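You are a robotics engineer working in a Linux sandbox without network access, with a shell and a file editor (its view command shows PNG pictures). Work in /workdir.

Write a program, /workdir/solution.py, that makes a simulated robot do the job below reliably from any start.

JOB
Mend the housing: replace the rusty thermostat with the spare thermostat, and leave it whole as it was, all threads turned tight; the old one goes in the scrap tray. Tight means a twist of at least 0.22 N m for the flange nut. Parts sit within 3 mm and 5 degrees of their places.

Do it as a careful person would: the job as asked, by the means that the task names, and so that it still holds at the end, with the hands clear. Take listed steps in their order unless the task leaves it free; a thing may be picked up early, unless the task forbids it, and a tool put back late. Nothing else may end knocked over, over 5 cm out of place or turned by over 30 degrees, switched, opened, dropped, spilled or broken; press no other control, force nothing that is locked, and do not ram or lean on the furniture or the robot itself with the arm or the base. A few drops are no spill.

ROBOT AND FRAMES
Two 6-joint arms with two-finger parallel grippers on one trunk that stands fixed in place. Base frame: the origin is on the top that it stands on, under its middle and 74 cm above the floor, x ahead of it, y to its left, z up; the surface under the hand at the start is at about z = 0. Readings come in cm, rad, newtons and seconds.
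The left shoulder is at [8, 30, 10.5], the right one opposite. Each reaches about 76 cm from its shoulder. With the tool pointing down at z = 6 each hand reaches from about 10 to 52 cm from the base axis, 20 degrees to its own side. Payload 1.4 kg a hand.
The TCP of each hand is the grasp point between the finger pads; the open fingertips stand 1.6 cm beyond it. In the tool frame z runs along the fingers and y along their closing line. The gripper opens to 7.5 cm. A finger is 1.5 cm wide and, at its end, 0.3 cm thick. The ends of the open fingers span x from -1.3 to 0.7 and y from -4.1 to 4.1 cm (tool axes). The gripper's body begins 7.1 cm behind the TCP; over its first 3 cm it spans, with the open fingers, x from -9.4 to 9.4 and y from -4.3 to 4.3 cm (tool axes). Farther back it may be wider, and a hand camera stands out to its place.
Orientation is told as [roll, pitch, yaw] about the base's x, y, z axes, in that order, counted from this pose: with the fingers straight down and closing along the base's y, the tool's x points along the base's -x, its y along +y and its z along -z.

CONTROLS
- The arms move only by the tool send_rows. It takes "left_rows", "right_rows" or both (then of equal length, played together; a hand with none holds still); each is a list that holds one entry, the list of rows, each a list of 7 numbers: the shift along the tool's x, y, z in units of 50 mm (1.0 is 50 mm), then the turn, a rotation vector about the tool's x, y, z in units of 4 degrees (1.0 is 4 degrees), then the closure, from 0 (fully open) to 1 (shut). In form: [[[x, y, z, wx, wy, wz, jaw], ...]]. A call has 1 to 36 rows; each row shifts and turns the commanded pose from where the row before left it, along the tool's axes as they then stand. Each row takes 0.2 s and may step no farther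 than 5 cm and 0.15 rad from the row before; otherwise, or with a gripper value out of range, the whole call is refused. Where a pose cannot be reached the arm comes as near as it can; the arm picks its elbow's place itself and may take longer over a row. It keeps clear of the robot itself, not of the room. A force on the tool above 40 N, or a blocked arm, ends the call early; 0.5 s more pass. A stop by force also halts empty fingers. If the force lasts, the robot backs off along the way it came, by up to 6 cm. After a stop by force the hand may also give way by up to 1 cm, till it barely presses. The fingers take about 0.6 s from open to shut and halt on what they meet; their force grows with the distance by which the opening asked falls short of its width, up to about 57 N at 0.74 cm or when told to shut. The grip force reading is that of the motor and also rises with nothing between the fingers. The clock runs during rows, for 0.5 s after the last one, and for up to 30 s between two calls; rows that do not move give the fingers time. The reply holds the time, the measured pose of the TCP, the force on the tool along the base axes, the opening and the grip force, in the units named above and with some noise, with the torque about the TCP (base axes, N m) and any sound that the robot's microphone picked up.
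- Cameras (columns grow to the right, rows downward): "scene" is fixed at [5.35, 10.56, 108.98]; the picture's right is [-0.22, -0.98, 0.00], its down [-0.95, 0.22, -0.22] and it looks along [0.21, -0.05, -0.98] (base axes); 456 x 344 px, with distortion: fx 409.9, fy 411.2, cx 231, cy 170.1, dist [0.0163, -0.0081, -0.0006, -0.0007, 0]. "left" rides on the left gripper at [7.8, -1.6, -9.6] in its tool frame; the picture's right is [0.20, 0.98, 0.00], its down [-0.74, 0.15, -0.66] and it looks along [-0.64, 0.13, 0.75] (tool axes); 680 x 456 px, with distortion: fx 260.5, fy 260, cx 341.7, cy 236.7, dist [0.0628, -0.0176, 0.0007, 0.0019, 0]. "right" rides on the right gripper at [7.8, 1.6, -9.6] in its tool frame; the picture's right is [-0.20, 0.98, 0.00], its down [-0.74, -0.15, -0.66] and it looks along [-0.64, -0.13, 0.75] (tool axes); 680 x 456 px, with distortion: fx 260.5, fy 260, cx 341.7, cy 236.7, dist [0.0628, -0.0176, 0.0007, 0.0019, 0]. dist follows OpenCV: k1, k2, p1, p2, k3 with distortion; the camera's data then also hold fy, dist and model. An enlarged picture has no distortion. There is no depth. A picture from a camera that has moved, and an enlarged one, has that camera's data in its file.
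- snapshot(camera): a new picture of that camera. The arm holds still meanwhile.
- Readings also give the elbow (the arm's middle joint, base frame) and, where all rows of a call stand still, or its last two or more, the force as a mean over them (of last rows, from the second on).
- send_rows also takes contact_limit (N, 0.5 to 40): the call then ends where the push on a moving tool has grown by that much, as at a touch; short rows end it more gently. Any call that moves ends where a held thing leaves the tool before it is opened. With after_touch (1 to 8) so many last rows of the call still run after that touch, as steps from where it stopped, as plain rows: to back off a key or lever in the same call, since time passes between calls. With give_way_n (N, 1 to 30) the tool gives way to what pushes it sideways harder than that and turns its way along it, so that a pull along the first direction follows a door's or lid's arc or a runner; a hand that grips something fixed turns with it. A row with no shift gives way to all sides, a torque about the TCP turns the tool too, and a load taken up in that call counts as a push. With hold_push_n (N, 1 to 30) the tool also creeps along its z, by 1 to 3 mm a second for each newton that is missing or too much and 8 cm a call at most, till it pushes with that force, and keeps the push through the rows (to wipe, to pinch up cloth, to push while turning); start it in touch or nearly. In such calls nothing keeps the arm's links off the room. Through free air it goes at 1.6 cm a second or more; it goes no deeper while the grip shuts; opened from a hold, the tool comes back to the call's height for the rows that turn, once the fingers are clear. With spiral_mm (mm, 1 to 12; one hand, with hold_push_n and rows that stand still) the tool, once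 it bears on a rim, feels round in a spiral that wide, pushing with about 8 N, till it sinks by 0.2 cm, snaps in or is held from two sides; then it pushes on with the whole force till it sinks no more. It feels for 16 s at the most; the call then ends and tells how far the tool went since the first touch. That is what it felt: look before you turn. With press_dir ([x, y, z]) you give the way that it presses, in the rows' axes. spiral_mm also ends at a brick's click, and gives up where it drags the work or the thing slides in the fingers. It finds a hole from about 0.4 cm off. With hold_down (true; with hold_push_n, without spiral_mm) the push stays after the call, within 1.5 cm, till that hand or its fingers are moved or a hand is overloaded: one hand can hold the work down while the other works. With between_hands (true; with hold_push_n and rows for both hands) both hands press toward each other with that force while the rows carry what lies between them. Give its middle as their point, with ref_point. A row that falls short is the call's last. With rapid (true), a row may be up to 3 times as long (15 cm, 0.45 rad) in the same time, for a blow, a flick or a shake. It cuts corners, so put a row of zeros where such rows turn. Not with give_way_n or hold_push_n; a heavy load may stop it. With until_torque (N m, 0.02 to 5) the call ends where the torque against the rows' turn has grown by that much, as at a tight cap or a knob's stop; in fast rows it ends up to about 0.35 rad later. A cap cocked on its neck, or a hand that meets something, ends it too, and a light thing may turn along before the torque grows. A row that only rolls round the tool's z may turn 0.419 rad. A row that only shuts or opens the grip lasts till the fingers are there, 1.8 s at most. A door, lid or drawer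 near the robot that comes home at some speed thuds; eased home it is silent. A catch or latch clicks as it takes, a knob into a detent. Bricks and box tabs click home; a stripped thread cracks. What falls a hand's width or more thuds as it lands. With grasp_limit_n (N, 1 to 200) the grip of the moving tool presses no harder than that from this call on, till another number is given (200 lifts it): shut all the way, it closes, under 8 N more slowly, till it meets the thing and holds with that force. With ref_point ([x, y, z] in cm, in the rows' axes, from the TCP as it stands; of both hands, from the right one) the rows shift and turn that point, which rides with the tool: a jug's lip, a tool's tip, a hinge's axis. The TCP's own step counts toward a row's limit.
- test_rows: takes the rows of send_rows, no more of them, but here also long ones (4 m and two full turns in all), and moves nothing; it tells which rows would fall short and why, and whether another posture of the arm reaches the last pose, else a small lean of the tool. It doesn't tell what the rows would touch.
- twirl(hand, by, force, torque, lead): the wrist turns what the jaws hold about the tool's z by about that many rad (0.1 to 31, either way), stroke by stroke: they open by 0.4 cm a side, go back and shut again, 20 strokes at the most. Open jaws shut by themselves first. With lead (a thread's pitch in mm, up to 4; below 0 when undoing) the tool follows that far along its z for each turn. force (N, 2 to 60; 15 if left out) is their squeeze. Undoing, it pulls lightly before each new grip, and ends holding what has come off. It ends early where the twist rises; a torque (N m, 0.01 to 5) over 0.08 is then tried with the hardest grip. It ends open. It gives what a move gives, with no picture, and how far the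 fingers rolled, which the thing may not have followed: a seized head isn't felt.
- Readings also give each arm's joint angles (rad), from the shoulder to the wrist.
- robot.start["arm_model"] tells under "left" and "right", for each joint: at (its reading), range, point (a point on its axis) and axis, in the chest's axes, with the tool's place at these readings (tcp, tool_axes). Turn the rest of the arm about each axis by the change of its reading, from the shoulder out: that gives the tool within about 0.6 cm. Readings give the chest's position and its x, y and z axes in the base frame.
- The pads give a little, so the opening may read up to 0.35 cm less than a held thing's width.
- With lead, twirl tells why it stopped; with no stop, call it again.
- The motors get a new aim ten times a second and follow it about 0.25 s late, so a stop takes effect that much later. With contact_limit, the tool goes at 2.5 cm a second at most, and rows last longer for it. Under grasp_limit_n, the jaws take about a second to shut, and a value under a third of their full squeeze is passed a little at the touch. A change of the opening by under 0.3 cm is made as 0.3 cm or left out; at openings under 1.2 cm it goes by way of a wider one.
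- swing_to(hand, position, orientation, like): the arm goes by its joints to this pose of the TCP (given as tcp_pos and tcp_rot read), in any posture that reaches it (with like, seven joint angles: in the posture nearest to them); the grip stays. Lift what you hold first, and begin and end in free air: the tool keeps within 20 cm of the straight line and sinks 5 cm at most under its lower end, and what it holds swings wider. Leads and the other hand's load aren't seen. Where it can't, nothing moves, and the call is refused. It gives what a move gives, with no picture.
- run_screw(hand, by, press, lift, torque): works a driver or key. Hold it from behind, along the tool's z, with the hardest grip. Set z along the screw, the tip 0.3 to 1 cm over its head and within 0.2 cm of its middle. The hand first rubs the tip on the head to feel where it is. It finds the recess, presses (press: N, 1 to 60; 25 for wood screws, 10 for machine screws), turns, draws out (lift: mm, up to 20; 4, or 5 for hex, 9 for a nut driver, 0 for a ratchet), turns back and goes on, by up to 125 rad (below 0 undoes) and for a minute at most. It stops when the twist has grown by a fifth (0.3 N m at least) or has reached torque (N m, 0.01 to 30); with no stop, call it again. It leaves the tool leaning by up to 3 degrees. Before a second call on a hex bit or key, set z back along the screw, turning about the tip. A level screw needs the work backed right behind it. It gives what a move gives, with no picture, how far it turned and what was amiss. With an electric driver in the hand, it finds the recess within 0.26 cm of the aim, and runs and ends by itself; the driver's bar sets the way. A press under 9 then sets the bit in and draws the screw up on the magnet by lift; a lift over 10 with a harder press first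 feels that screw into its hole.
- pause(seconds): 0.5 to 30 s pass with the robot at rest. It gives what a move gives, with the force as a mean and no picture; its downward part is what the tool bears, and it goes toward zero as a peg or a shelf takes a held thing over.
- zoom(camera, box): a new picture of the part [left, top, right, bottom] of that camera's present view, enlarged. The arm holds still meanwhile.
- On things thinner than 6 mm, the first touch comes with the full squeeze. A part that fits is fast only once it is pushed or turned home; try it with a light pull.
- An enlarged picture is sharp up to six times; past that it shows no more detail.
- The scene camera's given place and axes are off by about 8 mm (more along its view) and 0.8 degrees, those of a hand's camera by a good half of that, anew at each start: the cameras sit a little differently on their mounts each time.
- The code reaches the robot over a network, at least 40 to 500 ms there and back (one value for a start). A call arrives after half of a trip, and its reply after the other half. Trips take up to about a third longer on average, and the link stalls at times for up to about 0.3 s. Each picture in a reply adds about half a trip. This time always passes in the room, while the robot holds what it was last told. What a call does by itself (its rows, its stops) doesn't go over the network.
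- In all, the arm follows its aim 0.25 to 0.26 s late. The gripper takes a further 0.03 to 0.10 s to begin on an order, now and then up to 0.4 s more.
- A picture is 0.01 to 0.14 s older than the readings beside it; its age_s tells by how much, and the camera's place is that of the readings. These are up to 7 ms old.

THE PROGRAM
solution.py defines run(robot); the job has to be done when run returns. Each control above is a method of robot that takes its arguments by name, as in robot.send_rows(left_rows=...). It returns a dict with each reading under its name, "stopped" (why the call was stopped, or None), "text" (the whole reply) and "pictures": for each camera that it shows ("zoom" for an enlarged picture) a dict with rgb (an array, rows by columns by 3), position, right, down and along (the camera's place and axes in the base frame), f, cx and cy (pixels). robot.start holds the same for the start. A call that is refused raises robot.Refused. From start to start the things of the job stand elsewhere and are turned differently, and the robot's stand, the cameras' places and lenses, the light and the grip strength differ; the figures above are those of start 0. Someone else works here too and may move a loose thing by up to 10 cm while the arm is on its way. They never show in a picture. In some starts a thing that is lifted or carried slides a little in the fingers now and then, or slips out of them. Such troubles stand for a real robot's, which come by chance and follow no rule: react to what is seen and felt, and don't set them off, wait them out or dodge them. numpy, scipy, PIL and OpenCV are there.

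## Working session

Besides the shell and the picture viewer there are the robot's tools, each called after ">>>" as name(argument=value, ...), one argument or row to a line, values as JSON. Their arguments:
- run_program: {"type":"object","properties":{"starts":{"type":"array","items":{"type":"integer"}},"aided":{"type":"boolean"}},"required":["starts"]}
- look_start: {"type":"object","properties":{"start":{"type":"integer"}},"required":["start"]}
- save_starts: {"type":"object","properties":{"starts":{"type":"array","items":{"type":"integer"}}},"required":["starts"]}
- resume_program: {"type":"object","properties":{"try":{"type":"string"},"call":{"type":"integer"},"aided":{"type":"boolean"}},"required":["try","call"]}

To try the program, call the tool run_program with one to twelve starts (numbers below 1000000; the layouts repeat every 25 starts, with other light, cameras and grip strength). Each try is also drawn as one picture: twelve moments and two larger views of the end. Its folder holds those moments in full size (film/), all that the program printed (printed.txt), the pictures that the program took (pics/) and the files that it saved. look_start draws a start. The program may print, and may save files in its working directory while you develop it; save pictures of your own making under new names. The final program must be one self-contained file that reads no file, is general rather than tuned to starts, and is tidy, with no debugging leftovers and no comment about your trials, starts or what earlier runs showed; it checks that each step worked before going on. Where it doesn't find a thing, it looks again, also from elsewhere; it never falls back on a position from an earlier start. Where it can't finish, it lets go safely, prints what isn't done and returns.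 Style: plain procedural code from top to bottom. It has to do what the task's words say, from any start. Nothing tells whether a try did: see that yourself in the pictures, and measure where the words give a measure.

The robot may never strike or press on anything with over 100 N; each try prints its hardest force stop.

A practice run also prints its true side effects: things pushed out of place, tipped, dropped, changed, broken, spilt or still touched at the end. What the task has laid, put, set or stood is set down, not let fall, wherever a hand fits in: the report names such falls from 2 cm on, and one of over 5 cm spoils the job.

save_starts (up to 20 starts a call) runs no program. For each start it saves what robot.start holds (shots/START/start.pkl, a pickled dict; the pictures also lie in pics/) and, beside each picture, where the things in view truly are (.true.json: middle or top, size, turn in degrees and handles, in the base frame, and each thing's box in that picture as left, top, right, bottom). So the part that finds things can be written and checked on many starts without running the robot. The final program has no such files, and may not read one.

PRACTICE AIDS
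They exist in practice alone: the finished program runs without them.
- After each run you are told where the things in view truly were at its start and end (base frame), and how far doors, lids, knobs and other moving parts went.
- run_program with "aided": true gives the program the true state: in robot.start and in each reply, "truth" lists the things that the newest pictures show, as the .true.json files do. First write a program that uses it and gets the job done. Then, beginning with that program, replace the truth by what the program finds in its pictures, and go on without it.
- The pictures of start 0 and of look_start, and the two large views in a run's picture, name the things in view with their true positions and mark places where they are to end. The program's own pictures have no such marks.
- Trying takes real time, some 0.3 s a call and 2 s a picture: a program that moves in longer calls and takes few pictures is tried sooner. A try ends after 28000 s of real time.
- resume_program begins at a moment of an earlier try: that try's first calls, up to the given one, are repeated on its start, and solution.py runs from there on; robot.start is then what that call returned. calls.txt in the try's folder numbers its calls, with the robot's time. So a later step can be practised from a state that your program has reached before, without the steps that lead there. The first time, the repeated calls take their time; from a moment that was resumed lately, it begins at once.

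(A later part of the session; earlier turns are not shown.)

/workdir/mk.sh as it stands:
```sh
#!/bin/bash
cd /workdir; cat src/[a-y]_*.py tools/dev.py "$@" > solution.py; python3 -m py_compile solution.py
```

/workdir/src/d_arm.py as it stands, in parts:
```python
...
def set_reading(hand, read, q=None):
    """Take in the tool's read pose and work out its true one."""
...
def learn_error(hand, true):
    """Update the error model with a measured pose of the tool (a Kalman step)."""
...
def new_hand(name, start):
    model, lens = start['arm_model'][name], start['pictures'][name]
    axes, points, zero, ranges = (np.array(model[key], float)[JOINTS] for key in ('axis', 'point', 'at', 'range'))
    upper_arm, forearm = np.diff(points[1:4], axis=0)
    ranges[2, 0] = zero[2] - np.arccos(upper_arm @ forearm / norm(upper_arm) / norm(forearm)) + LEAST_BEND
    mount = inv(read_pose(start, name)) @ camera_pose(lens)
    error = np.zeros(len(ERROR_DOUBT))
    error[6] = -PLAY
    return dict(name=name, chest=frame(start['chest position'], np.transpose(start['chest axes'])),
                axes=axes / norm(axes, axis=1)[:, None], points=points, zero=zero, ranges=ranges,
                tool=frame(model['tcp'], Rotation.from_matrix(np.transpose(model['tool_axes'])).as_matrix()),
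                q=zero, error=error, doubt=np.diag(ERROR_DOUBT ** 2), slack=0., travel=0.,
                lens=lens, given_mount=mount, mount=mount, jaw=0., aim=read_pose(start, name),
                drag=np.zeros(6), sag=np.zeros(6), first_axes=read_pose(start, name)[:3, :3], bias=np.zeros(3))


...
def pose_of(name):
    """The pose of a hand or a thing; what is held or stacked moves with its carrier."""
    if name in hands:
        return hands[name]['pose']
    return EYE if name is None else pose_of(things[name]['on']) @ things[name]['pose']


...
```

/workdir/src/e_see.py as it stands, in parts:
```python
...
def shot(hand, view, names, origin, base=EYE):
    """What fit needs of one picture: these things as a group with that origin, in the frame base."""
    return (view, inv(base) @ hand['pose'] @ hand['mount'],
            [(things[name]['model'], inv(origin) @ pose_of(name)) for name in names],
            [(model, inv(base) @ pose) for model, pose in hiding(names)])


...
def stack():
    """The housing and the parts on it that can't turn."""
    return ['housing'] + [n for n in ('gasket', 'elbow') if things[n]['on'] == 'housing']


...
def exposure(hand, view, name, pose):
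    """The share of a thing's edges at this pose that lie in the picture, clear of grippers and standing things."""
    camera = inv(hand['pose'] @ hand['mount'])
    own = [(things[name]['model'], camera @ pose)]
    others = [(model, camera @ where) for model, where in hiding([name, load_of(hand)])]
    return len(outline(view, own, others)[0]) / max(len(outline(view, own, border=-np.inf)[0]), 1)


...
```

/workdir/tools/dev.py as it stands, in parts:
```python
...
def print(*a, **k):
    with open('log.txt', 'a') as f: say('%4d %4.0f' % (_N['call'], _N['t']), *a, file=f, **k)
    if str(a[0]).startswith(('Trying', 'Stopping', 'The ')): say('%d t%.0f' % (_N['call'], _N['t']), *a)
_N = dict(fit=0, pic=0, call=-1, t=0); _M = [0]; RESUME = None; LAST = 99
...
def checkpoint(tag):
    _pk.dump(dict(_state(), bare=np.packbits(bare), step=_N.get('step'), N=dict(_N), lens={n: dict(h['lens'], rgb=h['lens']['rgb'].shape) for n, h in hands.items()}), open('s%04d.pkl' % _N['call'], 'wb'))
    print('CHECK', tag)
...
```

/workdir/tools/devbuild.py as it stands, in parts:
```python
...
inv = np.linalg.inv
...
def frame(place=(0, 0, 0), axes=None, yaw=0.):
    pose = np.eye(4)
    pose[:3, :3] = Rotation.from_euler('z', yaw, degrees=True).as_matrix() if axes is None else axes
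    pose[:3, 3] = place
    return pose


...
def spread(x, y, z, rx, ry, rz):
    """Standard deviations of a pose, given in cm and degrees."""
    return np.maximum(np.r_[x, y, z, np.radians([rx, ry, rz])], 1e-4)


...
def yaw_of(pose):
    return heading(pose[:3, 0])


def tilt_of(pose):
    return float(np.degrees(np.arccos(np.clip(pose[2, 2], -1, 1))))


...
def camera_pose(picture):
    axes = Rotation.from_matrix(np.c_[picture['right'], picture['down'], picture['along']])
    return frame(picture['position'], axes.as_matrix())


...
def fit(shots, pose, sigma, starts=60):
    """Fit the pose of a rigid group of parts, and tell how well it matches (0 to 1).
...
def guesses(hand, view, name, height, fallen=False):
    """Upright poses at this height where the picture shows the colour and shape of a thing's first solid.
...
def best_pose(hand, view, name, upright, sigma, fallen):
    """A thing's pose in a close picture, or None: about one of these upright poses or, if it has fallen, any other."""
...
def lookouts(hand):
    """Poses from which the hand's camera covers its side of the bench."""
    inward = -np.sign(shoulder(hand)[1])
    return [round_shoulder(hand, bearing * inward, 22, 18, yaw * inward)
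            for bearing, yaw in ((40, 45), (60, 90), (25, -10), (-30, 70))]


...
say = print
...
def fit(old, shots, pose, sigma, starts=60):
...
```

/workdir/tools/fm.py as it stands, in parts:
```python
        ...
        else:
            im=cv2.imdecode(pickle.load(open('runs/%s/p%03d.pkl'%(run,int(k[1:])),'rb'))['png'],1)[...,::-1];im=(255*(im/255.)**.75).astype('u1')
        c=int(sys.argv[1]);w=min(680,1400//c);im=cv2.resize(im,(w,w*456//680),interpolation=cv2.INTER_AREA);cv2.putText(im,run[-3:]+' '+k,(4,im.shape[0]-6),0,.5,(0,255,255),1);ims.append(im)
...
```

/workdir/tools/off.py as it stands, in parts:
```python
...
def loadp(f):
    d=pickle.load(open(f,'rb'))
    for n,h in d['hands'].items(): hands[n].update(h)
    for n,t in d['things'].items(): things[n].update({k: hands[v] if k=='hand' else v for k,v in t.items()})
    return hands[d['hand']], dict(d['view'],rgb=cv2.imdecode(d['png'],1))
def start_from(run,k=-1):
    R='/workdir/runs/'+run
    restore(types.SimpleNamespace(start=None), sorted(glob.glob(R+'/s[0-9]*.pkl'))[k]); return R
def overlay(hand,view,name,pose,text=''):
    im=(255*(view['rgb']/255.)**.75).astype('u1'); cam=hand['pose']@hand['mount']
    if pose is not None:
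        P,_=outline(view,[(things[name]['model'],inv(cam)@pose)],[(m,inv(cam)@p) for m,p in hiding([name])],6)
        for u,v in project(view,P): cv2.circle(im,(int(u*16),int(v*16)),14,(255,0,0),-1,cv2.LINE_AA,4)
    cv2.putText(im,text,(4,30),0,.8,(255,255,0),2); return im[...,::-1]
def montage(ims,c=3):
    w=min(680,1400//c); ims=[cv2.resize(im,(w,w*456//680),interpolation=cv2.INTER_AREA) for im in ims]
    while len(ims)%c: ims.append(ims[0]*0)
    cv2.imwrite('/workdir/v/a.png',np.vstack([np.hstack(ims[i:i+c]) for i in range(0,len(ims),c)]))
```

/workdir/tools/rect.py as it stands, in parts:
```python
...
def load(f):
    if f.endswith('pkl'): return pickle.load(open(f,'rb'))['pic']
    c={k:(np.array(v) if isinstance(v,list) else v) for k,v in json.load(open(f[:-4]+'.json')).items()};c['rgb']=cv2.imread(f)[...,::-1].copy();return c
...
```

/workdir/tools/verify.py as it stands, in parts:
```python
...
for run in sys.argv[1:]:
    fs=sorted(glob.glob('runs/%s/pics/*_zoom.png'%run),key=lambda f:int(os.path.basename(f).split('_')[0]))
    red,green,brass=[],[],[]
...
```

View /workdir/runs/041_start163/film.png

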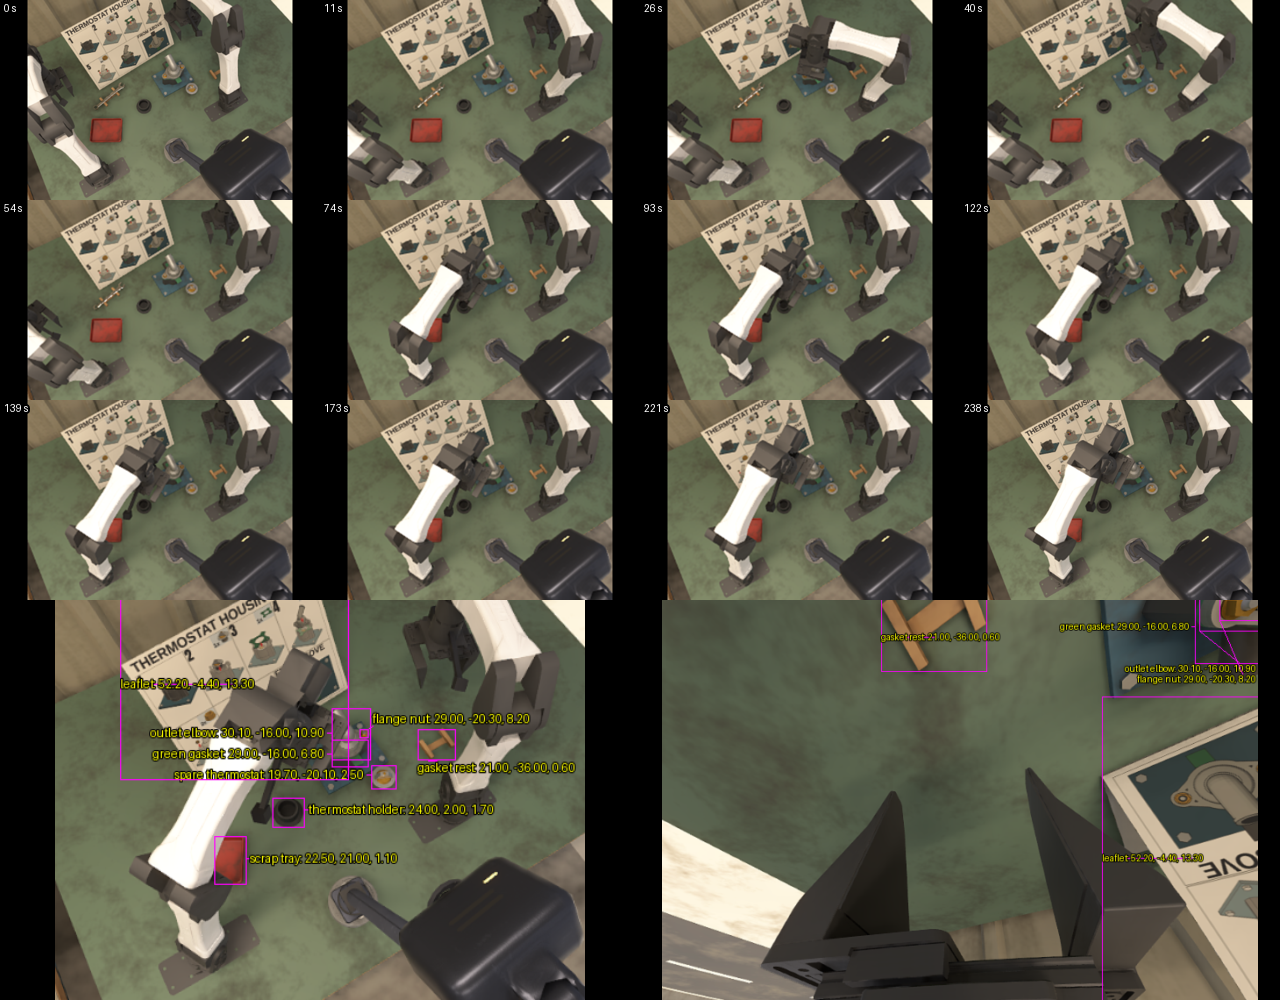

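```bash
cd /workdir; ls runs/041_start163 runs/041_start163/pics | head -120 | tr '\n' ' '; echo; cat runs/041_start163/calls.txt | awk '{printf "%s:%s:%s  ", $1,$2,$4}'; cat runs/041_start163/pics/$(ls runs/041_start163/pics | grep json | tail -1)
```

```text
runs/041_start163: calls.txt film film.png pics printed.txt solution.py  runs/041_start163/pics: 000_left.json 000_left.png 000_right.json 000_right.png 000_scene.json 000_scene.png 003_zoom.json 003_zoom.png 006_zoom.json 006_zoom.png 008_zoom.json 008_zoom.png 012_zoom.json 012_zoom.png 014_zoom.json 014_zoom.png 016_zoom.json 016_zoom.png 020_zoom.json 020_zoom.png 022_zoom.json 022_zoom.png 025_zoom.json 025_zoom.png 026_zoom.json 026_zoom.png 028_zoom.json 028_zoom.png 029_zoom.json 029_zoom.png 033_zoom.json 033_zoom.png 034_zoom.json 034_zoom.png 038_zoom.json 038_zoom.png 039_zoom.json 039_zoom.png 040_zoom.json 040_zoom.png 044_zoom.json 044_zoom.png 045_zoom.json 045_zoom.png 051_zoom.json 051_zoom.png 052_zoom.json 052_zoom.png 057_zoom.json 057_zoom.png 059_zoom.json 059_zoom.png 062_zoom.json 062_zoom.png 067_zoom.json 067_zoom.png 069_zoom.json 069_zoom.png 072_zoom.json 072_zoom.png 077_zoom.json 077_zoom.png 079_zoom.json 079_zoom.png 082_zoom.json 082_zoom.png 087_zoom.json 087_zoom.png 089_zoom.json 089_zoom.png 091_zoom.json 091_zoom.png 097_zoom.json 097_zoom.png 099_zoom.json 099_zoom.png 101_zoom.json 101_zoom.png 106_zoom.json 106_zoom.png 108_zoom.json 108_zoom.png 110_zoom.json 110_zoom.png 115_zoom.json 115_zoom.png 117_zoom.json 117_zoom.png 119_zoom.json 119_zoom.png 124_zoom.json 124_zoom.png 126_zoom.json 126_zoom.png 128_zoom.json 128_zoom.png 133_zoom.json 133_zoom.png 135_zoom.json 135_zoom.png 137_zoom.json 137_zoom.png 142_zoom.json 142_zoom.png 144_zoom.json 144_zoom.png 146_zoom.json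 146_zoom.png 
1:2.2:send_rows  2:3.7:send_rows  3:4.1:zoom  4:5.5:send_rows  5:5.8:zoom  6:7.2:send_rows  7:7.6:zoom  8:10.8:send_rows  9:12.2:send_rows  10:12.6:zoom  11:14.0:send_rows  12:14.3:zoom  13:15.7:send_rows  14:16.1:zoom  15:19.7:send_rows  16:20.8:swing_to  17:21.2:zoom  18:21.9:zoom  19:23.9:send_rows  20:25.0:swing_to  21:25.4:zoom  22:26.3:zoom  23:27.4:zoom  24:30.2:zoom  25:33.4:send_rows  26:34.5:swing_to  27:34.8:zoom  28:36.0:zoom  29:40.1:send_rows  30:41.1:swing_to  31:41.5:zoom  32:42.5:zoom  33:43.2:zoom  34:48.1:send_rows  35:49.1:swing_to  36:49.5:zoom  37:50.6:zoom  38:54.3:send_rows  39:58.3:send_rows  40:59.4:swing_to  41:59.7:zoom  42:60.5:zoom  43:68.3:send_rows  44:69.3:send_rows  45:70.8:send_rows  46:71.1:zoom  47:72.5:send_rows  48:72.9:zoom  49:74.3:send_rows  50:74.6:zoom  51:87.2:send_rows  52:88.3:send_rows  53:89.7:send_rows  54:90.1:zoom  55:91.5:send_rows  56:91.8:zoom  57:93.2:send_rows  58:93.5:zoom  59:104.0:send_rows  60:105.0:send_rows  61:106.5:send_rows  62:106.9:zoom  63:108.7:send_rows  64:109.0:zoom  65:110.4:send_rows  66:110.7:zoom  67:121.7:send_rows  68:122.8:send_rows  69:124.3:send_rows  70:124.7:zoom  71:126.1:send_rows  72:126.4:zoom  73:127.8:send_rows  74:128.2:zoom  75:139.2:send_rows  76:140.3:send_rows  77:142.0:send_rows  78:142.4:zoom  79:143.8:send_rows  80:144.1:zoom  81:145.6:send_rows  82:146.0:zoom  83:156.1:send_rows  84:157.2:send_rows  85:158.6:send_rows  86:158.9:zoom  87:160.3:send_rows  88:160.7:zoom  89:162.2:send_rows  90:162.5:zoom  91:173.0:send_rows  92:174.0:send_rows  93:175.4:send_rows  94:175.7:zoom  95:177.1:send_rows  96:177.4:zoom  97:178.9:send_rows  98:179.2:zoom  99:189.6:send_rows  100:190.7:send_rows  101:192.2:send_rows  102:192.5:zoom  103:194.0:send_rows  104:194.3:zoom  105:195.7:send_rows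  106:196.1:zoom  107:206.1:send_rows  108:207.2:send_rows  109:208.6:send_rows  110:208.9:zoom  111:210.5:send_rows  112:210.9:zoom  113:212.2:send_rows  114:212.5:zoom  115:221.4:send_rows  116:222.5:send_rows  117:224.0:send_rows  118:224.3:zoom  119:225.7:send_rows  120:226.2:zoom  121:227.6:send_rows  122:227.9:zoom  123:237.5:send_rows  {"position": [21.78, -33.68, 25.94], "right": [0.5285, 0.8489, 0.0132], "down": [0.6402, -0.4088, 0.6504], "along": [0.5575, -0.3353, -0.7595], "f": 411.4, "cx": 329.2, "cy": 136.2, "age_s": 0.094}
```

View /workdir/runs/041_start170/film.png

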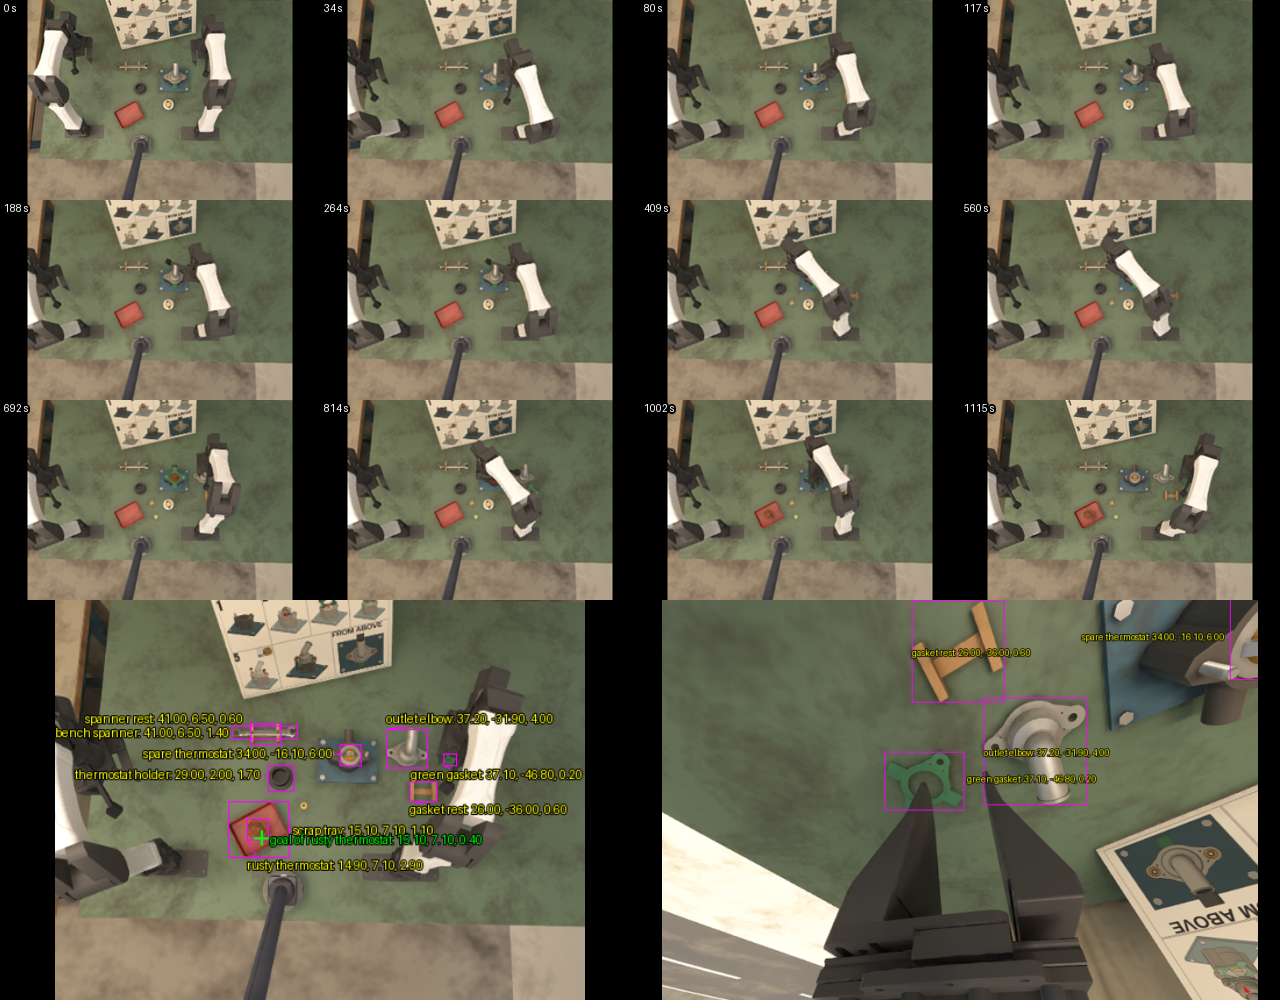

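```bash
cd /workdir && cat > x9.py <<'E'

LAST = 0
@wrapped
def clear_way(old, hand, target):
    try: return old(hand, target)
    except Mishap:
        checkpoint('no way to %s' % target.round(3).tolist()); raise
E
./mk.sh x9.py; cat x7.py | head -20; cat xdrop.py | head -40
```

```text
def ramp(h,name,a,b,stop=9,step=1.):
    for y in np.arange(a,b+1e-6*np.sign(b-a),step*np.sign(b-a)):
        follow(h,[stud(name,height_of(name),y)@NUT_GRIP],0)
        T=[h['torque'][2]]
        for k in range(2):take_in(link['robot'].pause(seconds=.5));T.append(h['torque'][2])
        print('R cmd %.1f got %.2f defl %.2f'%(y,heading(-h['pose'][:3,0]),wrap(heading(-h['read'][:3,0])-heading(-h['aim'][:3,0]))),np.array(T),'F',h['force'],'w',h['width'])
        if abs(np.mean(T))>stop:break
    put(name,stud(name,height_of(name),heading(-h['pose'][:3,0])),'housing')
def regrip(h,name):
    y=things[name]['first']+30+wrap(yaw_of(pose_of(name))-things[name]['first']-30,60)
    follow(h,line(h['pose'],stud(name,height_of(name),y)@NUT_GRIP,1),NUT_OPEN);step_to(h,stud(name,height_of(name),y)@NUT_GRIP);set_jaws(h,0);return y
def see(h,name,tag):
    set_jaws(h,NUT_OPEN);locate_hand(h);measure(h,name,spread(.05,.05,.1,1,1,15));print('SEE',tag,'%.2f z %.3f'%(yaw_of(pose_of(name)),height_of(name)))
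def run(robot):
  try:
    begin(robot);h=hands['right'];go_home(h);calibrate_camera(h);find_housing(h);name='right nut'
    choose_strokes(name);print('first',things[name]['first']);reach_nut(h,name)
    y=regrip(h,name);see(h,name,'start')
    y=regrip(h,name);ramp(h,name,y,y-6,.33);see(h,name,'tightened more')
    y=regrip(h,name);ramp(h,name,y,y+22);see(h,name,'undone')

# ---- dev only: let go once in every carry, to practise the recovery
_D = dict(step=None, busy=False); DROP_SHARE = 1.; SKIP = ()
@wrapped
def stand_up(old, name):
    _D['busy'] = True
    try: return old(name)
    finally: _D['busy'] = False
@wrapped
def travel(old, hand, target, *a):
    load = load_of(hand)
    if load and not _D['busy'] and _N.get('dropped') != _N['step'] and _N['step'] not in SKIP:
        _N['dropped'] = _N['step']
        rng = np.random.default_rng(int(abs(hand['mount'][0, 3]) * 1e6) + _N['step'])
        if rng.random() < DROP_SHARE:
            path = clear_way(hand, target); k = max(1, int(len(path) * rng.uniform(.15, .95)))
            follow(hand, path[:k]); print('Trying: DROP', load, rel(pose_of(load)))
            set_jaws(hand, min(hand['width'] + 1.5, 7.5)); link['robot'].pause(seconds=.5); _N['call'] += 1; set_jaws(hand, 0)
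            raise Mishap('dropped')
    return old(hand, target, *a)
```

>>> run_program(
  starts=[163],
)

```text
start 163: the program ran to its end; ended at 85 s after 59 calls; force stops 0; side effects: none; picture: runs/042_start163/film.png
truly, at the start (base frame, cm): spare thermostat middle [19.7, -20.1, 2.5], turned 65.0 degrees; green gasket middle [29.0, -16.0, 6.8], turned -90.0 degrees; outlet elbow middle [30.1, -16.0, 10.9], turned -90.0 degrees; flange nut middle [29.0, -11.7, 8.2], turned -90.0 degrees; flange nut middle [29.0, -20.3, 8.2], turned -90.0 degrees; scrap top [22.5, 21.0, 0.4], turned -120.0 degrees; spanner rest middle [35.6, 13.2, 0.6], turned -76.0 degrees; bench spanner middle [35.6, 13.2, 1.4], turned -76.0 degrees; scrap tray middle [22.5, 21.0, 1.1], turned -120.0 degrees; gasket rest middle [21.0, -36.0, 0.6], turned -90.0 degrees; leaflet middle [52.2, -4.4, 13.3], turned -85.0 degrees; thermostat holder middle [24.0, 2.0, 1.7], turned -90.0 degrees
truly, at the end (base frame, cm): spare thermostat middle [19.7, -20.1, 2.5], turned 65.0 degrees; green gasket middle [29.0, -16.0, 6.8], turned -90.0 degrees; outlet elbow middle [30.1, -16.0, 10.9], turned -90.0 degrees; flange nut middle [29.0, -11.7, 8.2], turned -90.0 degrees; flange nut middle [29.0, -20.3, 8.2], turned -90.0 degrees; scrap top [22.5, 21.0, 0.4], turned -120.0 degrees; gasket rest middle [21.0, -36.0, 0.6], turned -90.0 degrees; scrap tray middle [22.5, 21.0, 1.1], turned -120.0 degrees; spanner rest middle [35.6, 13.2, 0.6], turned -76.0 degrees; bench spanner middle [35.6, 13.2, 1.4], turned -76.0 degrees; thermostat holder middle [24.0, 2.0, 1.7], turned -90.0 degrees; leaflet middle [52.2, -4.4, 13.3], turned -85.0 degrees
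57 t79 The thermostat is replaced and both nuts are tight.
```

```bash
cd /workdir && cat runs/042_start163/log.txt | cut -c1-170; cat > /tmp/w/m1.py <<'E'
exec(open('/workdir/tools/off.py').read())
R='/workdir/runs/041_start163/pics/'
import json
ims=[]
for n in ('020','022','051','052','057','146'):
    im=cv2.imread(R+n+'_zoom.png'); j=json.load(open(R+n+'_zoom.json')); print(n,j)
    cv2.putText(im,n,(4,30),0,.9,(0,255,255),2); ims.append(im)
montage(ims)
E
python3 /tmp/w/m1.py
```

```text
   0    0 CHECK STEP survey ()
  16   21 travel r [ 22.75 -15.86  18.  ] yaw 45.0 tilt 4.0 F [3.7 1.9 1.9] T [ 0.06 -0.03  0.07] w 7.5
  18   21 spot housing f3-4 (array([ 28.18, -15.78,  -0.05]), -3, 'tilt', 2)
  20   25 travel r [-5.34 -0.29 17.97] yaw 48.0 tilt 3.9 F [-0.2  0.1 -0.1] T [ 0.03 -0.04 -0.02] w 7.5
  21   25   loc right True f6 m0.89 [-0.1  -0.01  0.03] [ 0.1 -0.1 -0. ] bias [ 0.01  0.01 -0.  ]
  23   25 spot spare thermostat f7-12 (array([ 18.67, -19.4 ,  -0.27]), 62, 'tilt', 0)
  24   25 spot tray f13-14 (array([23.55, 22.14, -0.39]), 57, 'tilt', 0)
  26   33 travel r [-11.34   4.27  18.05] yaw 93.0 tilt 4.0 F [-2.3 -2.9 -2.6] T [-0.04  0.   -0.05] w 7.5
  27   33   loc right True f16 m0.94 [-0.02  0.2  -0.11] [-0.3 -0.1 -0.2] bias [ 0.04  0.02 -0.  ]
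  30   40 travel r [-1.95 -5.04 17.96] yaw -6.9 tilt 4.0 F [0.9 0.4 0.6] T [-0.04 -0.03  0.03] w 7.5
  31   40   loc right True f18 m0.83 [-0.12 -0.14 -0.01] [-0.   0.2 -0.1] bias [ 0.04  0.02 -0.  ]
  33   40 spot gasket rest f19-19 (array([ 19.22, -35.63,  -0.43]), -3, 'tilt', 1)
  35   47 travel r [ -1.82 -25.35  18.01] yaw 72.8 tilt 4.1 F [ 0.8 -1.9  2.9] T [-0.01  0.07  0.04] w 7.5
  36   47   loc right True f21 m0.88 [-0.1  -0.19 -0.02] [1.1 0.3 0.1] bias [ 0.05  0.02 -0.  ]
  40   57 travel l [-10.02  18.26  16.9 ] yaw -61.4 tilt 3.9 F [ 1.8 -1.4  0.9] T [-0.01  0.04  0.04] w 7.5
  42   57 spot housing f22-23 (array([ 27.32, -19.52,   1.8 ]), -3, 'tilt', 5)
  44   62 travel l [-6.91 31.33 17.97] yaw -42.0 tilt 0.1 F [ 1.6 -0.5  2.4] T [ 0.04 -0.02 -0.05] w 7.5
  45   62   loc left True f25 m0.86 [ 0.65 -0.23  0.04] [-0.3 -0.1  0.2] bias [-0.   -0.03  0.  ]
  48   66 travel l [-12.52  26.05  17.95] yaw -87.2 tilt 0.3 F [ 0.2 -2.3  1.8] T [-0.04  0.    0.03] w 7.5
  49   66   loc left True f27 m0.82 [-0.04  0.34  0.  ] [0.1 0.1 0. ] bias [-0.01 -0.06  0.  ]
  52   72 travel l [-4.17 36.37 17.99] yaw 13.0 tilt 0.2 F [-0.2  1.1 -1.8] T [ 0.   -0.05 -0.01] w 7.5
  55   79 travel l [-5.93 56.5  18.01] yaw -67.1 tilt 0.1 F [ 0.7 -0.3  1.2] T [-0.03 -0.03 -0.01] w 7.5
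  56   79   loc left False f29 m0.00 [-0.06  0.06  0.01] [-0.1 -0.1  0. ] bias [-0.01 -0.07  0.  ]
  57   79 The thermostat is replaced and both nuts are tight.
020 {'position': [15.54, -20.69, 27.02], 'right': [-0.5518, 0.8339, 0.0117], 'down': [0.5978, 0.3858, 0.7028], 'along': [0.5816, 0.3949, -0.7113], 'f': 269.0, 'cx': 344.5, 'cy': 236.3, 'age_s': 0.084}
022 {'position': [15.54, -20.69, 27.03], 'right': [-0.5518, 0.8339, 0.0117], 'down': [0.5977, 0.3857, 0.7029], 'along': [0.5816, 0.3949, -0.7112], 'f': 441.9, 'cx': 398.2, 'cy': 324.9, 'age_s': 0.092}
051 {'position': [13.9, 10.02, 26.15], 'right': [0.7941, 0.6078, -0.0124], 'down': [0.4376, -0.5574, 0.7055], 'along': [0.4218, -0.5656, -0.7087], 'f': 269.0, 'cx': 344.5, 'cy': 236.3, 'age_s': 0.09}
052 {'position': [13.89, 10.02, 26.15], 'right': [0.7941, 0.6078, -0.0124], 'down': [0.4376, -0.5574, 0.7054], 'along': [0.4218, -0.5656, -0.7087], 'f': 679.5, 'cx': 452.4, 'cy': 85.9, 'age_s': 0.088}
057 {'position': [21.66, -33.67, 25.99], 'right': [0.5325, 0.8464, 0.0066], 'down': [0.641, -0.4084, 0.6499], 'along': [0.5528, -0.3418, -0.76], 'f': 887.9, 'cx': 346.2, 'cy': 294.1, 'age_s': 0.08}
146 {'position': [21.78, -33.68, 25.94], 'right': [0.5285, 0.8489, 0.0132], 'down': [0.6402, -0.4088, 0.6504], 'along': [0.5575, -0.3353, -0.7595], 'f': 411.4, 'cx': 329.2, 'cy': 136.2, 'age_s': 0.094}
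```

View /workdir/v/a.png

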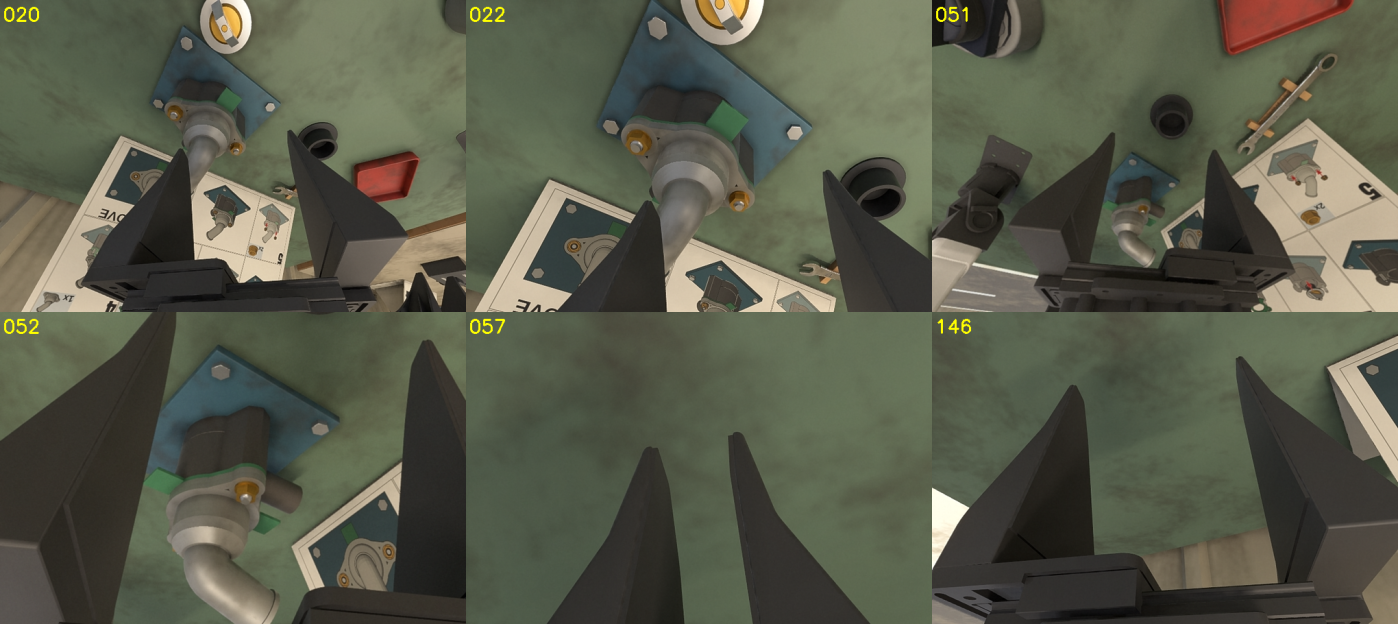

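```bash
cd /workdir && cat > /tmp/w/m2.py <<'E'
exec(open('/workdir/tools/off.py').read())
import json, os
os.makedirs('/tmp/w/o',exist_ok=True); os.chdir('/tmp/w/o')
R=start_from('042_start163',0)
zooms=[int(l.split()[0]) for l in open(R+'/calls.txt') if 'zoom' in l]
def pic(n):
    j=json.load(open('/workdir/runs/041_start163/pics/%s_zoom.json'%n)); j['rgb']=cv2.imread('/workdir/runs/041_start163/pics/%s_zoom.png'%n)[...,::-1].copy(); return j
hand,view=loadp(R+'/p%03d.pkl'%(zooms.index(41)+1))
v1,v2=pic('051'),pic('052')
set_reading(hand,camera_pose(v2)@inv(hand['given_mount']))
gs=guesses(hand,v1,'housing',0); say([(g[:3,3],yaw_of(g)) for g in gs])
ims=[]
for g in gs[:1]:
  for turn in (0,180):
    p,m=fit([shot(hand,v2,stack(),pose_of('housing'))],g@frame(yaw=turn),spread(1.5,1.5,1,2.5,2.5,8),100)
    say(turn,p[:3,3],yaw_of(p),tilt_of(p),m, exposure(hand,v2,'housing',p)); ims.append(overlay(hand,v2,'housing',p,'%d %.2f'%(turn,m)))
  p=best_pose(hand,v2,'housing',[g],spread(1.5,1.5,1,2.5,2.5,8),False); say('best',p)
  learn_error(hand,pose_of('housing')@inv(p)@hand['pose']); say(hand['error'], hand['pose'])
  for t in lookouts(hand):
    try: say(len(clear_way(hand,t)))
    except Mishap as e: say(e)
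montage(ims,2)
E
python3 /tmp/w/m2.py
```

```text
[(array([ 27.75, -20.25,   0.  ]), 0.0)]
0 [ 27.21 -19.59   1.78] -2.7734158347313693 4.619646118485022 0.8311829677553925 0.5416666666666666
180 [ 27.2  -19.59   1.78] 177.13077934073752 4.627852645531203 0.7799344985219456 0.5750636132315522
best [[ -1.    -0.05  -0.02  27.2 ]
 [  0.05  -1.     0.08 -19.59]
 [ -0.03   0.08   1.     1.78]
 [  0.     0.     0.     1.  ]]
[  0.07   0.06  -0.06  -0.05   0.    -2.06  -0.    -0.42   0.2   -0.19   0.     0.01   0.02  35.66 -27.52   0.86   0.01   0.02  -0.99   0.     0.    -0.    -0.     0.
  -0.  ] [[  0.44  -0.9   -0.01  36.1 ]
 [ -0.9   -0.44  -0.02 -37.18]
 [  0.01   0.02  -1.    17.14]
 [  0.     0.     0.     1.  ]]
the left hand has no clear way
the left hand has no clear way
the left hand has no clear way
the left hand has no clear way
```

```bash
cd /workdir && cat > tools/cm.py <<'E'
# montage of a clean run's own pictures: cm.py RUN FIRST LAST STEP (counted in zoom calls by call number)
import sys,glob,cv2,numpy as np
R='/workdir/runs/'+sys.argv[1]
calls=[l.split() for l in open(R+'/calls.txt')]
z=[(int(c[0]),float(c[1])) for c in calls if c[3]=='zoom']
fs=sorted(glob.glob(R+'/pics/*_zoom.png'),key=lambda f:int(f.split('/')[-1].split('_')[0]))
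print(len(z),len(fs))
if sys.argv[2]=='list': want=[int(a) for a in sys.argv[3:]]; sel=[(c,f) for c,f in zip(z,fs) if c[0] in want]
else: sel=[(c,f) for c,f in zip(z,fs) if int(sys.argv[2])<=c[0]<=int(sys.argv[3])][::int(sys.argv[4])]
c=6 if len(sel)>20 else 5 if len(sel)>12 else 4 if len(sel)>6 else 3; w=1500//c
ims=[]
for (n,t),f in sel:
    im=cv2.resize(cv2.imread(f),(w,w*456//680),interpolation=cv2.INTER_AREA); im=(255*(im/255.)**.8).astype('u1')
    cv2.putText(im,'%d t%.0f'%(n,t),(3,16),0,.5,(0,255,255),1,cv2.LINE_AA); ims.append(im)
while len(ims)%c: ims.append(ims[0]*0)
cv2.imwrite('/workdir/v/a.png',np.vstack([np.hstack(ims[i:i+c]) for i in range(0,len(ims),c)])); print(len(sel))
E
python3 tools/cm.py 041_start170 640 826 2
```

```text
217 217
26
```

View /workdir/v/a.png

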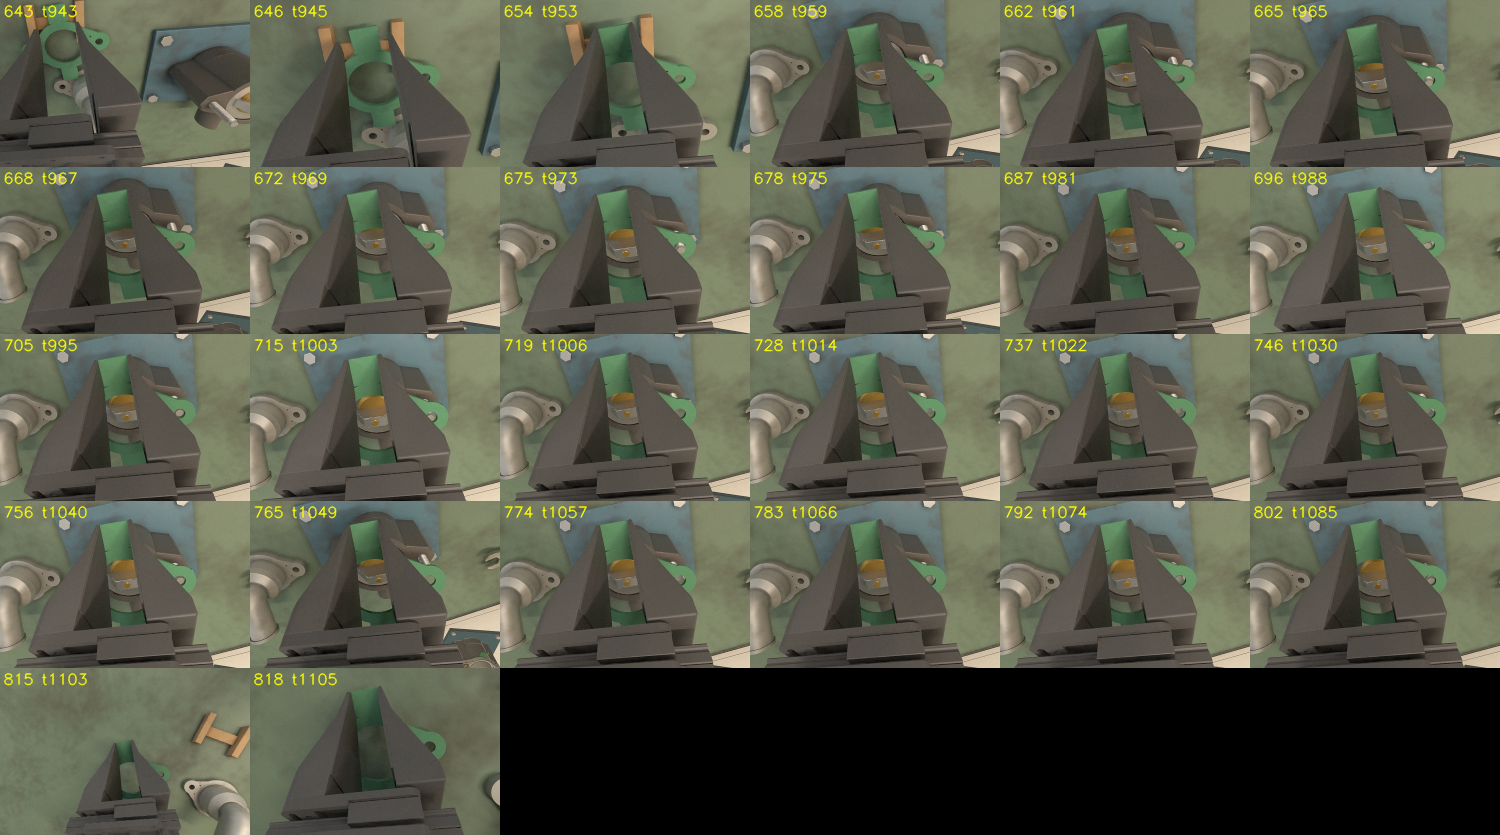

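```bash
cd /workdir && cat > x9.py <<'E'

LAST = 0
_clear_away = clear_away
def clear_away():
    checkpoint('END'); _clear_away()
E
./mk.sh x9.py; awk '$1>=655 && $1<=826 {printf "%s:%s ", $1, substr($4,1,2)}' runs/041_start170/calls.txt
```

```text
655:se 656:sw 657:zo 658:zo 659:se 660:sw 661:zo 662:zo 663:se 664:zo 665:zo 666:se 667:zo 668:zo 669:se 670:sw 671:zo 672:zo 673:se 674:zo 675:zo 676:se 677:zo 678:zo 679:se 680:se 681:se 682:se 683:se 684:se 685:se 686:zo 687:zo 688:se 689:se 690:se 691:se 692:se 693:se 694:se 695:zo 696:zo 697:se 698:se 699:se 700:se 701:se 702:se 703:se 704:zo 705:zo 706:se 707:se 708:se 709:se 710:se 711:se 712:se 713:se 714:zo 715:zo 716:se 717:sw 718:zo 719:zo 720:se 721:se 722:se 723:se 724:se 725:se 726:se 727:zo 728:zo 729:se 730:se 731:se 732:se 733:se 734:se 735:se 736:zo 737:zo 738:se 739:se 740:se 741:se 742:se 743:se 744:se 745:zo 746:zo 747:se 748:se 749:se 750:se 751:se 752:se 753:se 754:se 755:zo 756:zo 757:se 758:se 759:se 760:se 761:se 762:se 763:se 764:zo 765:zo 766:se 767:se 768:se 769:se 770:se 771:se 772:se 773:zo 774:zo 775:se 776:se 777:se 778:se 779:se 780:se 781:se 782:zo 783:zo 784:se 785:se 786:se 787:se 788:se 789:se 790:se 791:zo 792:zo 793:se 794:se 795:se 796:se 797:se 798:se 799:se 800:se 801:zo 802:zo 803:se 804:se 805:se 806:se 807:se 808:se 809:se 810:zo 811:se 812:se 813:sw 814:sw 815:zo 816:zo 817:se 818:zo 819:se 820:se 821:se 822:se 823:se 824:zo 825:se 826:se 
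```

>>> run_program(
  starts=[170,166,167],
)

```text
start 170: the program ran to its end; ended at 70 s after 61 calls; force stops 0; side effects: none; picture: runs/043_start170/film.png
truly, at the start (base frame, cm): spare thermostat middle [20.6, -13.1, 2.5], turned 18.0 degrees; green gasket middle [34.0, -16.0, 6.8], turned -90.0 degrees; outlet elbow middle [35.1, -16.0, 10.9], turned -90.0 degrees; flange nut middle [34.0, -11.7, 8.2], turned -90.0 degrees; flange nut middle [34.0, -20.3, 8.2], turned -90.0 degrees; scrap top [15.1, 7.1, 0.4], turned -60.0 degrees; spanner rest middle [41.0, 6.5, 0.6], turned -86.0 degrees; bench spanner middle [41.0, 6.5, 1.4], turned -86.0 degrees; thermostat holder middle [29.0, 2.0, 1.7], turned -90.0 degrees; leaflet middle [65.3, -5.0, 13.3], turned -75.0 degrees; scrap tray middle [15.1, 7.1, 1.1], turned -60.0 degrees
truly, at the end (base frame, cm): spare thermostat middle [20.6, -13.1, 2.5], turned 18.0 degrees; green gasket middle [34.0, -16.0, 6.8], turned -90.0 degrees; outlet elbow middle [35.1, -16.0, 10.9], turned -90.0 degrees; flange nut middle [34.0, -11.7, 8.2], turned -90.0 degrees; flange nut middle [34.0, -20.3, 8.2], turned -90.0 degrees; scrap top [15.1, 7.1, 0.4], turned -60.0 degrees; gasket rest middle [26.0, -36.0, 0.6], turned -90.0 degrees; scrap tray middle [15.1, 7.1, 1.1], turned -60.0 degrees; spanner rest middle [41.0, 6.5, 0.6], turned -86.0 degrees; thermostat holder middle [29.0, 2.0, 1.7], turned -90.0 degrees; bench spanner middle [41.0, 6.5, 1.4], turned -86.0 degrees
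59 t65 The thermostat is replaced and both nuts are tight.

start 166: the program ran to its end; ended at 73 s after 60 calls; force stops 0; side effects: none; picture: runs/043_start166/film.png
truly, at the start (base frame, cm): spare thermostat middle [13.2, -15.8, 2.5], turned -141.0 degrees; green gasket middle [34.0, -21.0, 6.8], turned -90.0 degrees; outlet elbow middle [35.1, -21.0, 10.9], turned -90.0 degrees; flange nut middle [34.0, -16.7, 8.2], turned -90.0 degrees; flange nut middle [34.0, -25.3, 8.2], turned -90.0 degrees; scrap top [30.9, 16.7, 0.4], turned -99.0 degrees; leaflet middle [56.8, -30.0, 13.3], turned -103.0 degrees; scrap tray middle [30.9, 16.7, 1.1], turned -99.0 degrees; gasket rest middle [26.0, -41.0, 0.6], turned -90.0 degrees; spanner rest middle [43.5, 6.3, 0.6], turned -96.0 degrees; bench spanner middle [43.5, 6.3, 1.4], turned -96.0 degrees; thermostat holder middle [29.0, -3.0, 1.7], turned -90.0 degrees
truly, at the end (base frame, cm): spare thermostat middle [13.2, -15.8, 2.5], turned -141.0 degrees; green gasket middle [34.0, -21.0, 6.8], turned -90.0 degrees; outlet elbow middle [35.1, -21.0, 10.9], turned -90.0 degrees; flange nut middle [34.0, -16.7, 8.2], turned -90.0 degrees; flange nut middle [34.0, -25.3, 8.2], turned -90.0 degrees; scrap top [30.9, 16.7, 0.4], turned -99.0 degrees; gasket rest middle [26.0, -41.0, 0.6], turned -90.0 degrees; leaflet middle [56.8, -30.0, 13.3], turned -103.0 degrees; scrap tray middle [30.9, 16.7, 1.1], turned -99.0 degrees; thermostat holder middle [29.0, -3.0, 1.7], turned -90.0 degrees; spanner rest middle [43.5, 6.3, 0.6], turned -96.0 degrees; bench spanner middle [43.5, 6.3, 1.4], turned -96.0 degrees
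58 t68 The thermostat is replaced and both nuts are tight.

start 167: the program ran to its end; ended at 69 s after 61 calls; force stops 0; side effects: none; picture: runs/043_start167/film.png
truly, at the start (base frame, cm): spare thermostat middle [20.2, -18.4, 2.5], turned -81.0 degrees; green gasket middle [34.0, -16.0, 6.8], turned -90.0 degrees; outlet elbow middle [35.1, -16.0, 10.9], turned -90.0 degrees; flange nut middle [34.0, -20.3, 8.2], turned -90.0 degrees; scrap top [15.4, 12.6, 0.4], turned -74.0 degrees; gasket rest middle [26.0, -36.0, 0.6], turned -90.0 degrees; leaflet middle [61.0, -24.3, 13.3], turned -97.0 degrees; spanner rest middle [44.7, 8.9, 0.6], turned -62.0 degrees; bench spanner middle [44.7, 8.9, 1.4], turned -62.0 degrees; thermostat holder middle [29.0, 2.0, 1.7], turned -90.0 degrees; scrap tray middle [15.4, 12.6, 1.1], turned -74.0 degrees
truly, at the end (base frame, cm): spare thermostat middle [20.2, -18.4, 2.5], turned -81.0 degrees; green gasket middle [34.0, -16.0, 6.8], turned -90.0 degrees; outlet elbow middle [35.1, -16.0, 10.9], turned -90.0 degrees; flange nut middle [34.0, -20.3, 8.2], turned -90.0 degrees; scrap top [15.4, 12.6, 0.4], turned -74.0 degrees; gasket rest middle [26.0, -36.0, 0.6], turned -90.0 degrees; scrap tray middle [15.4, 12.6, 1.1], turned -74.0 degrees; spanner rest middle [44.7, 8.9, 0.6], turned -62.0 degrees; leaflet middle [61.0, -24.3, 13.3], turned -97.0 degrees; bench spanner middle [44.7, 8.9, 1.4], turned -62.0 degrees; thermostat holder middle [29.0, 2.0, 1.7], turned -90.0 degrees
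59 t64 The thermostat is replaced and both nuts are tight.
```

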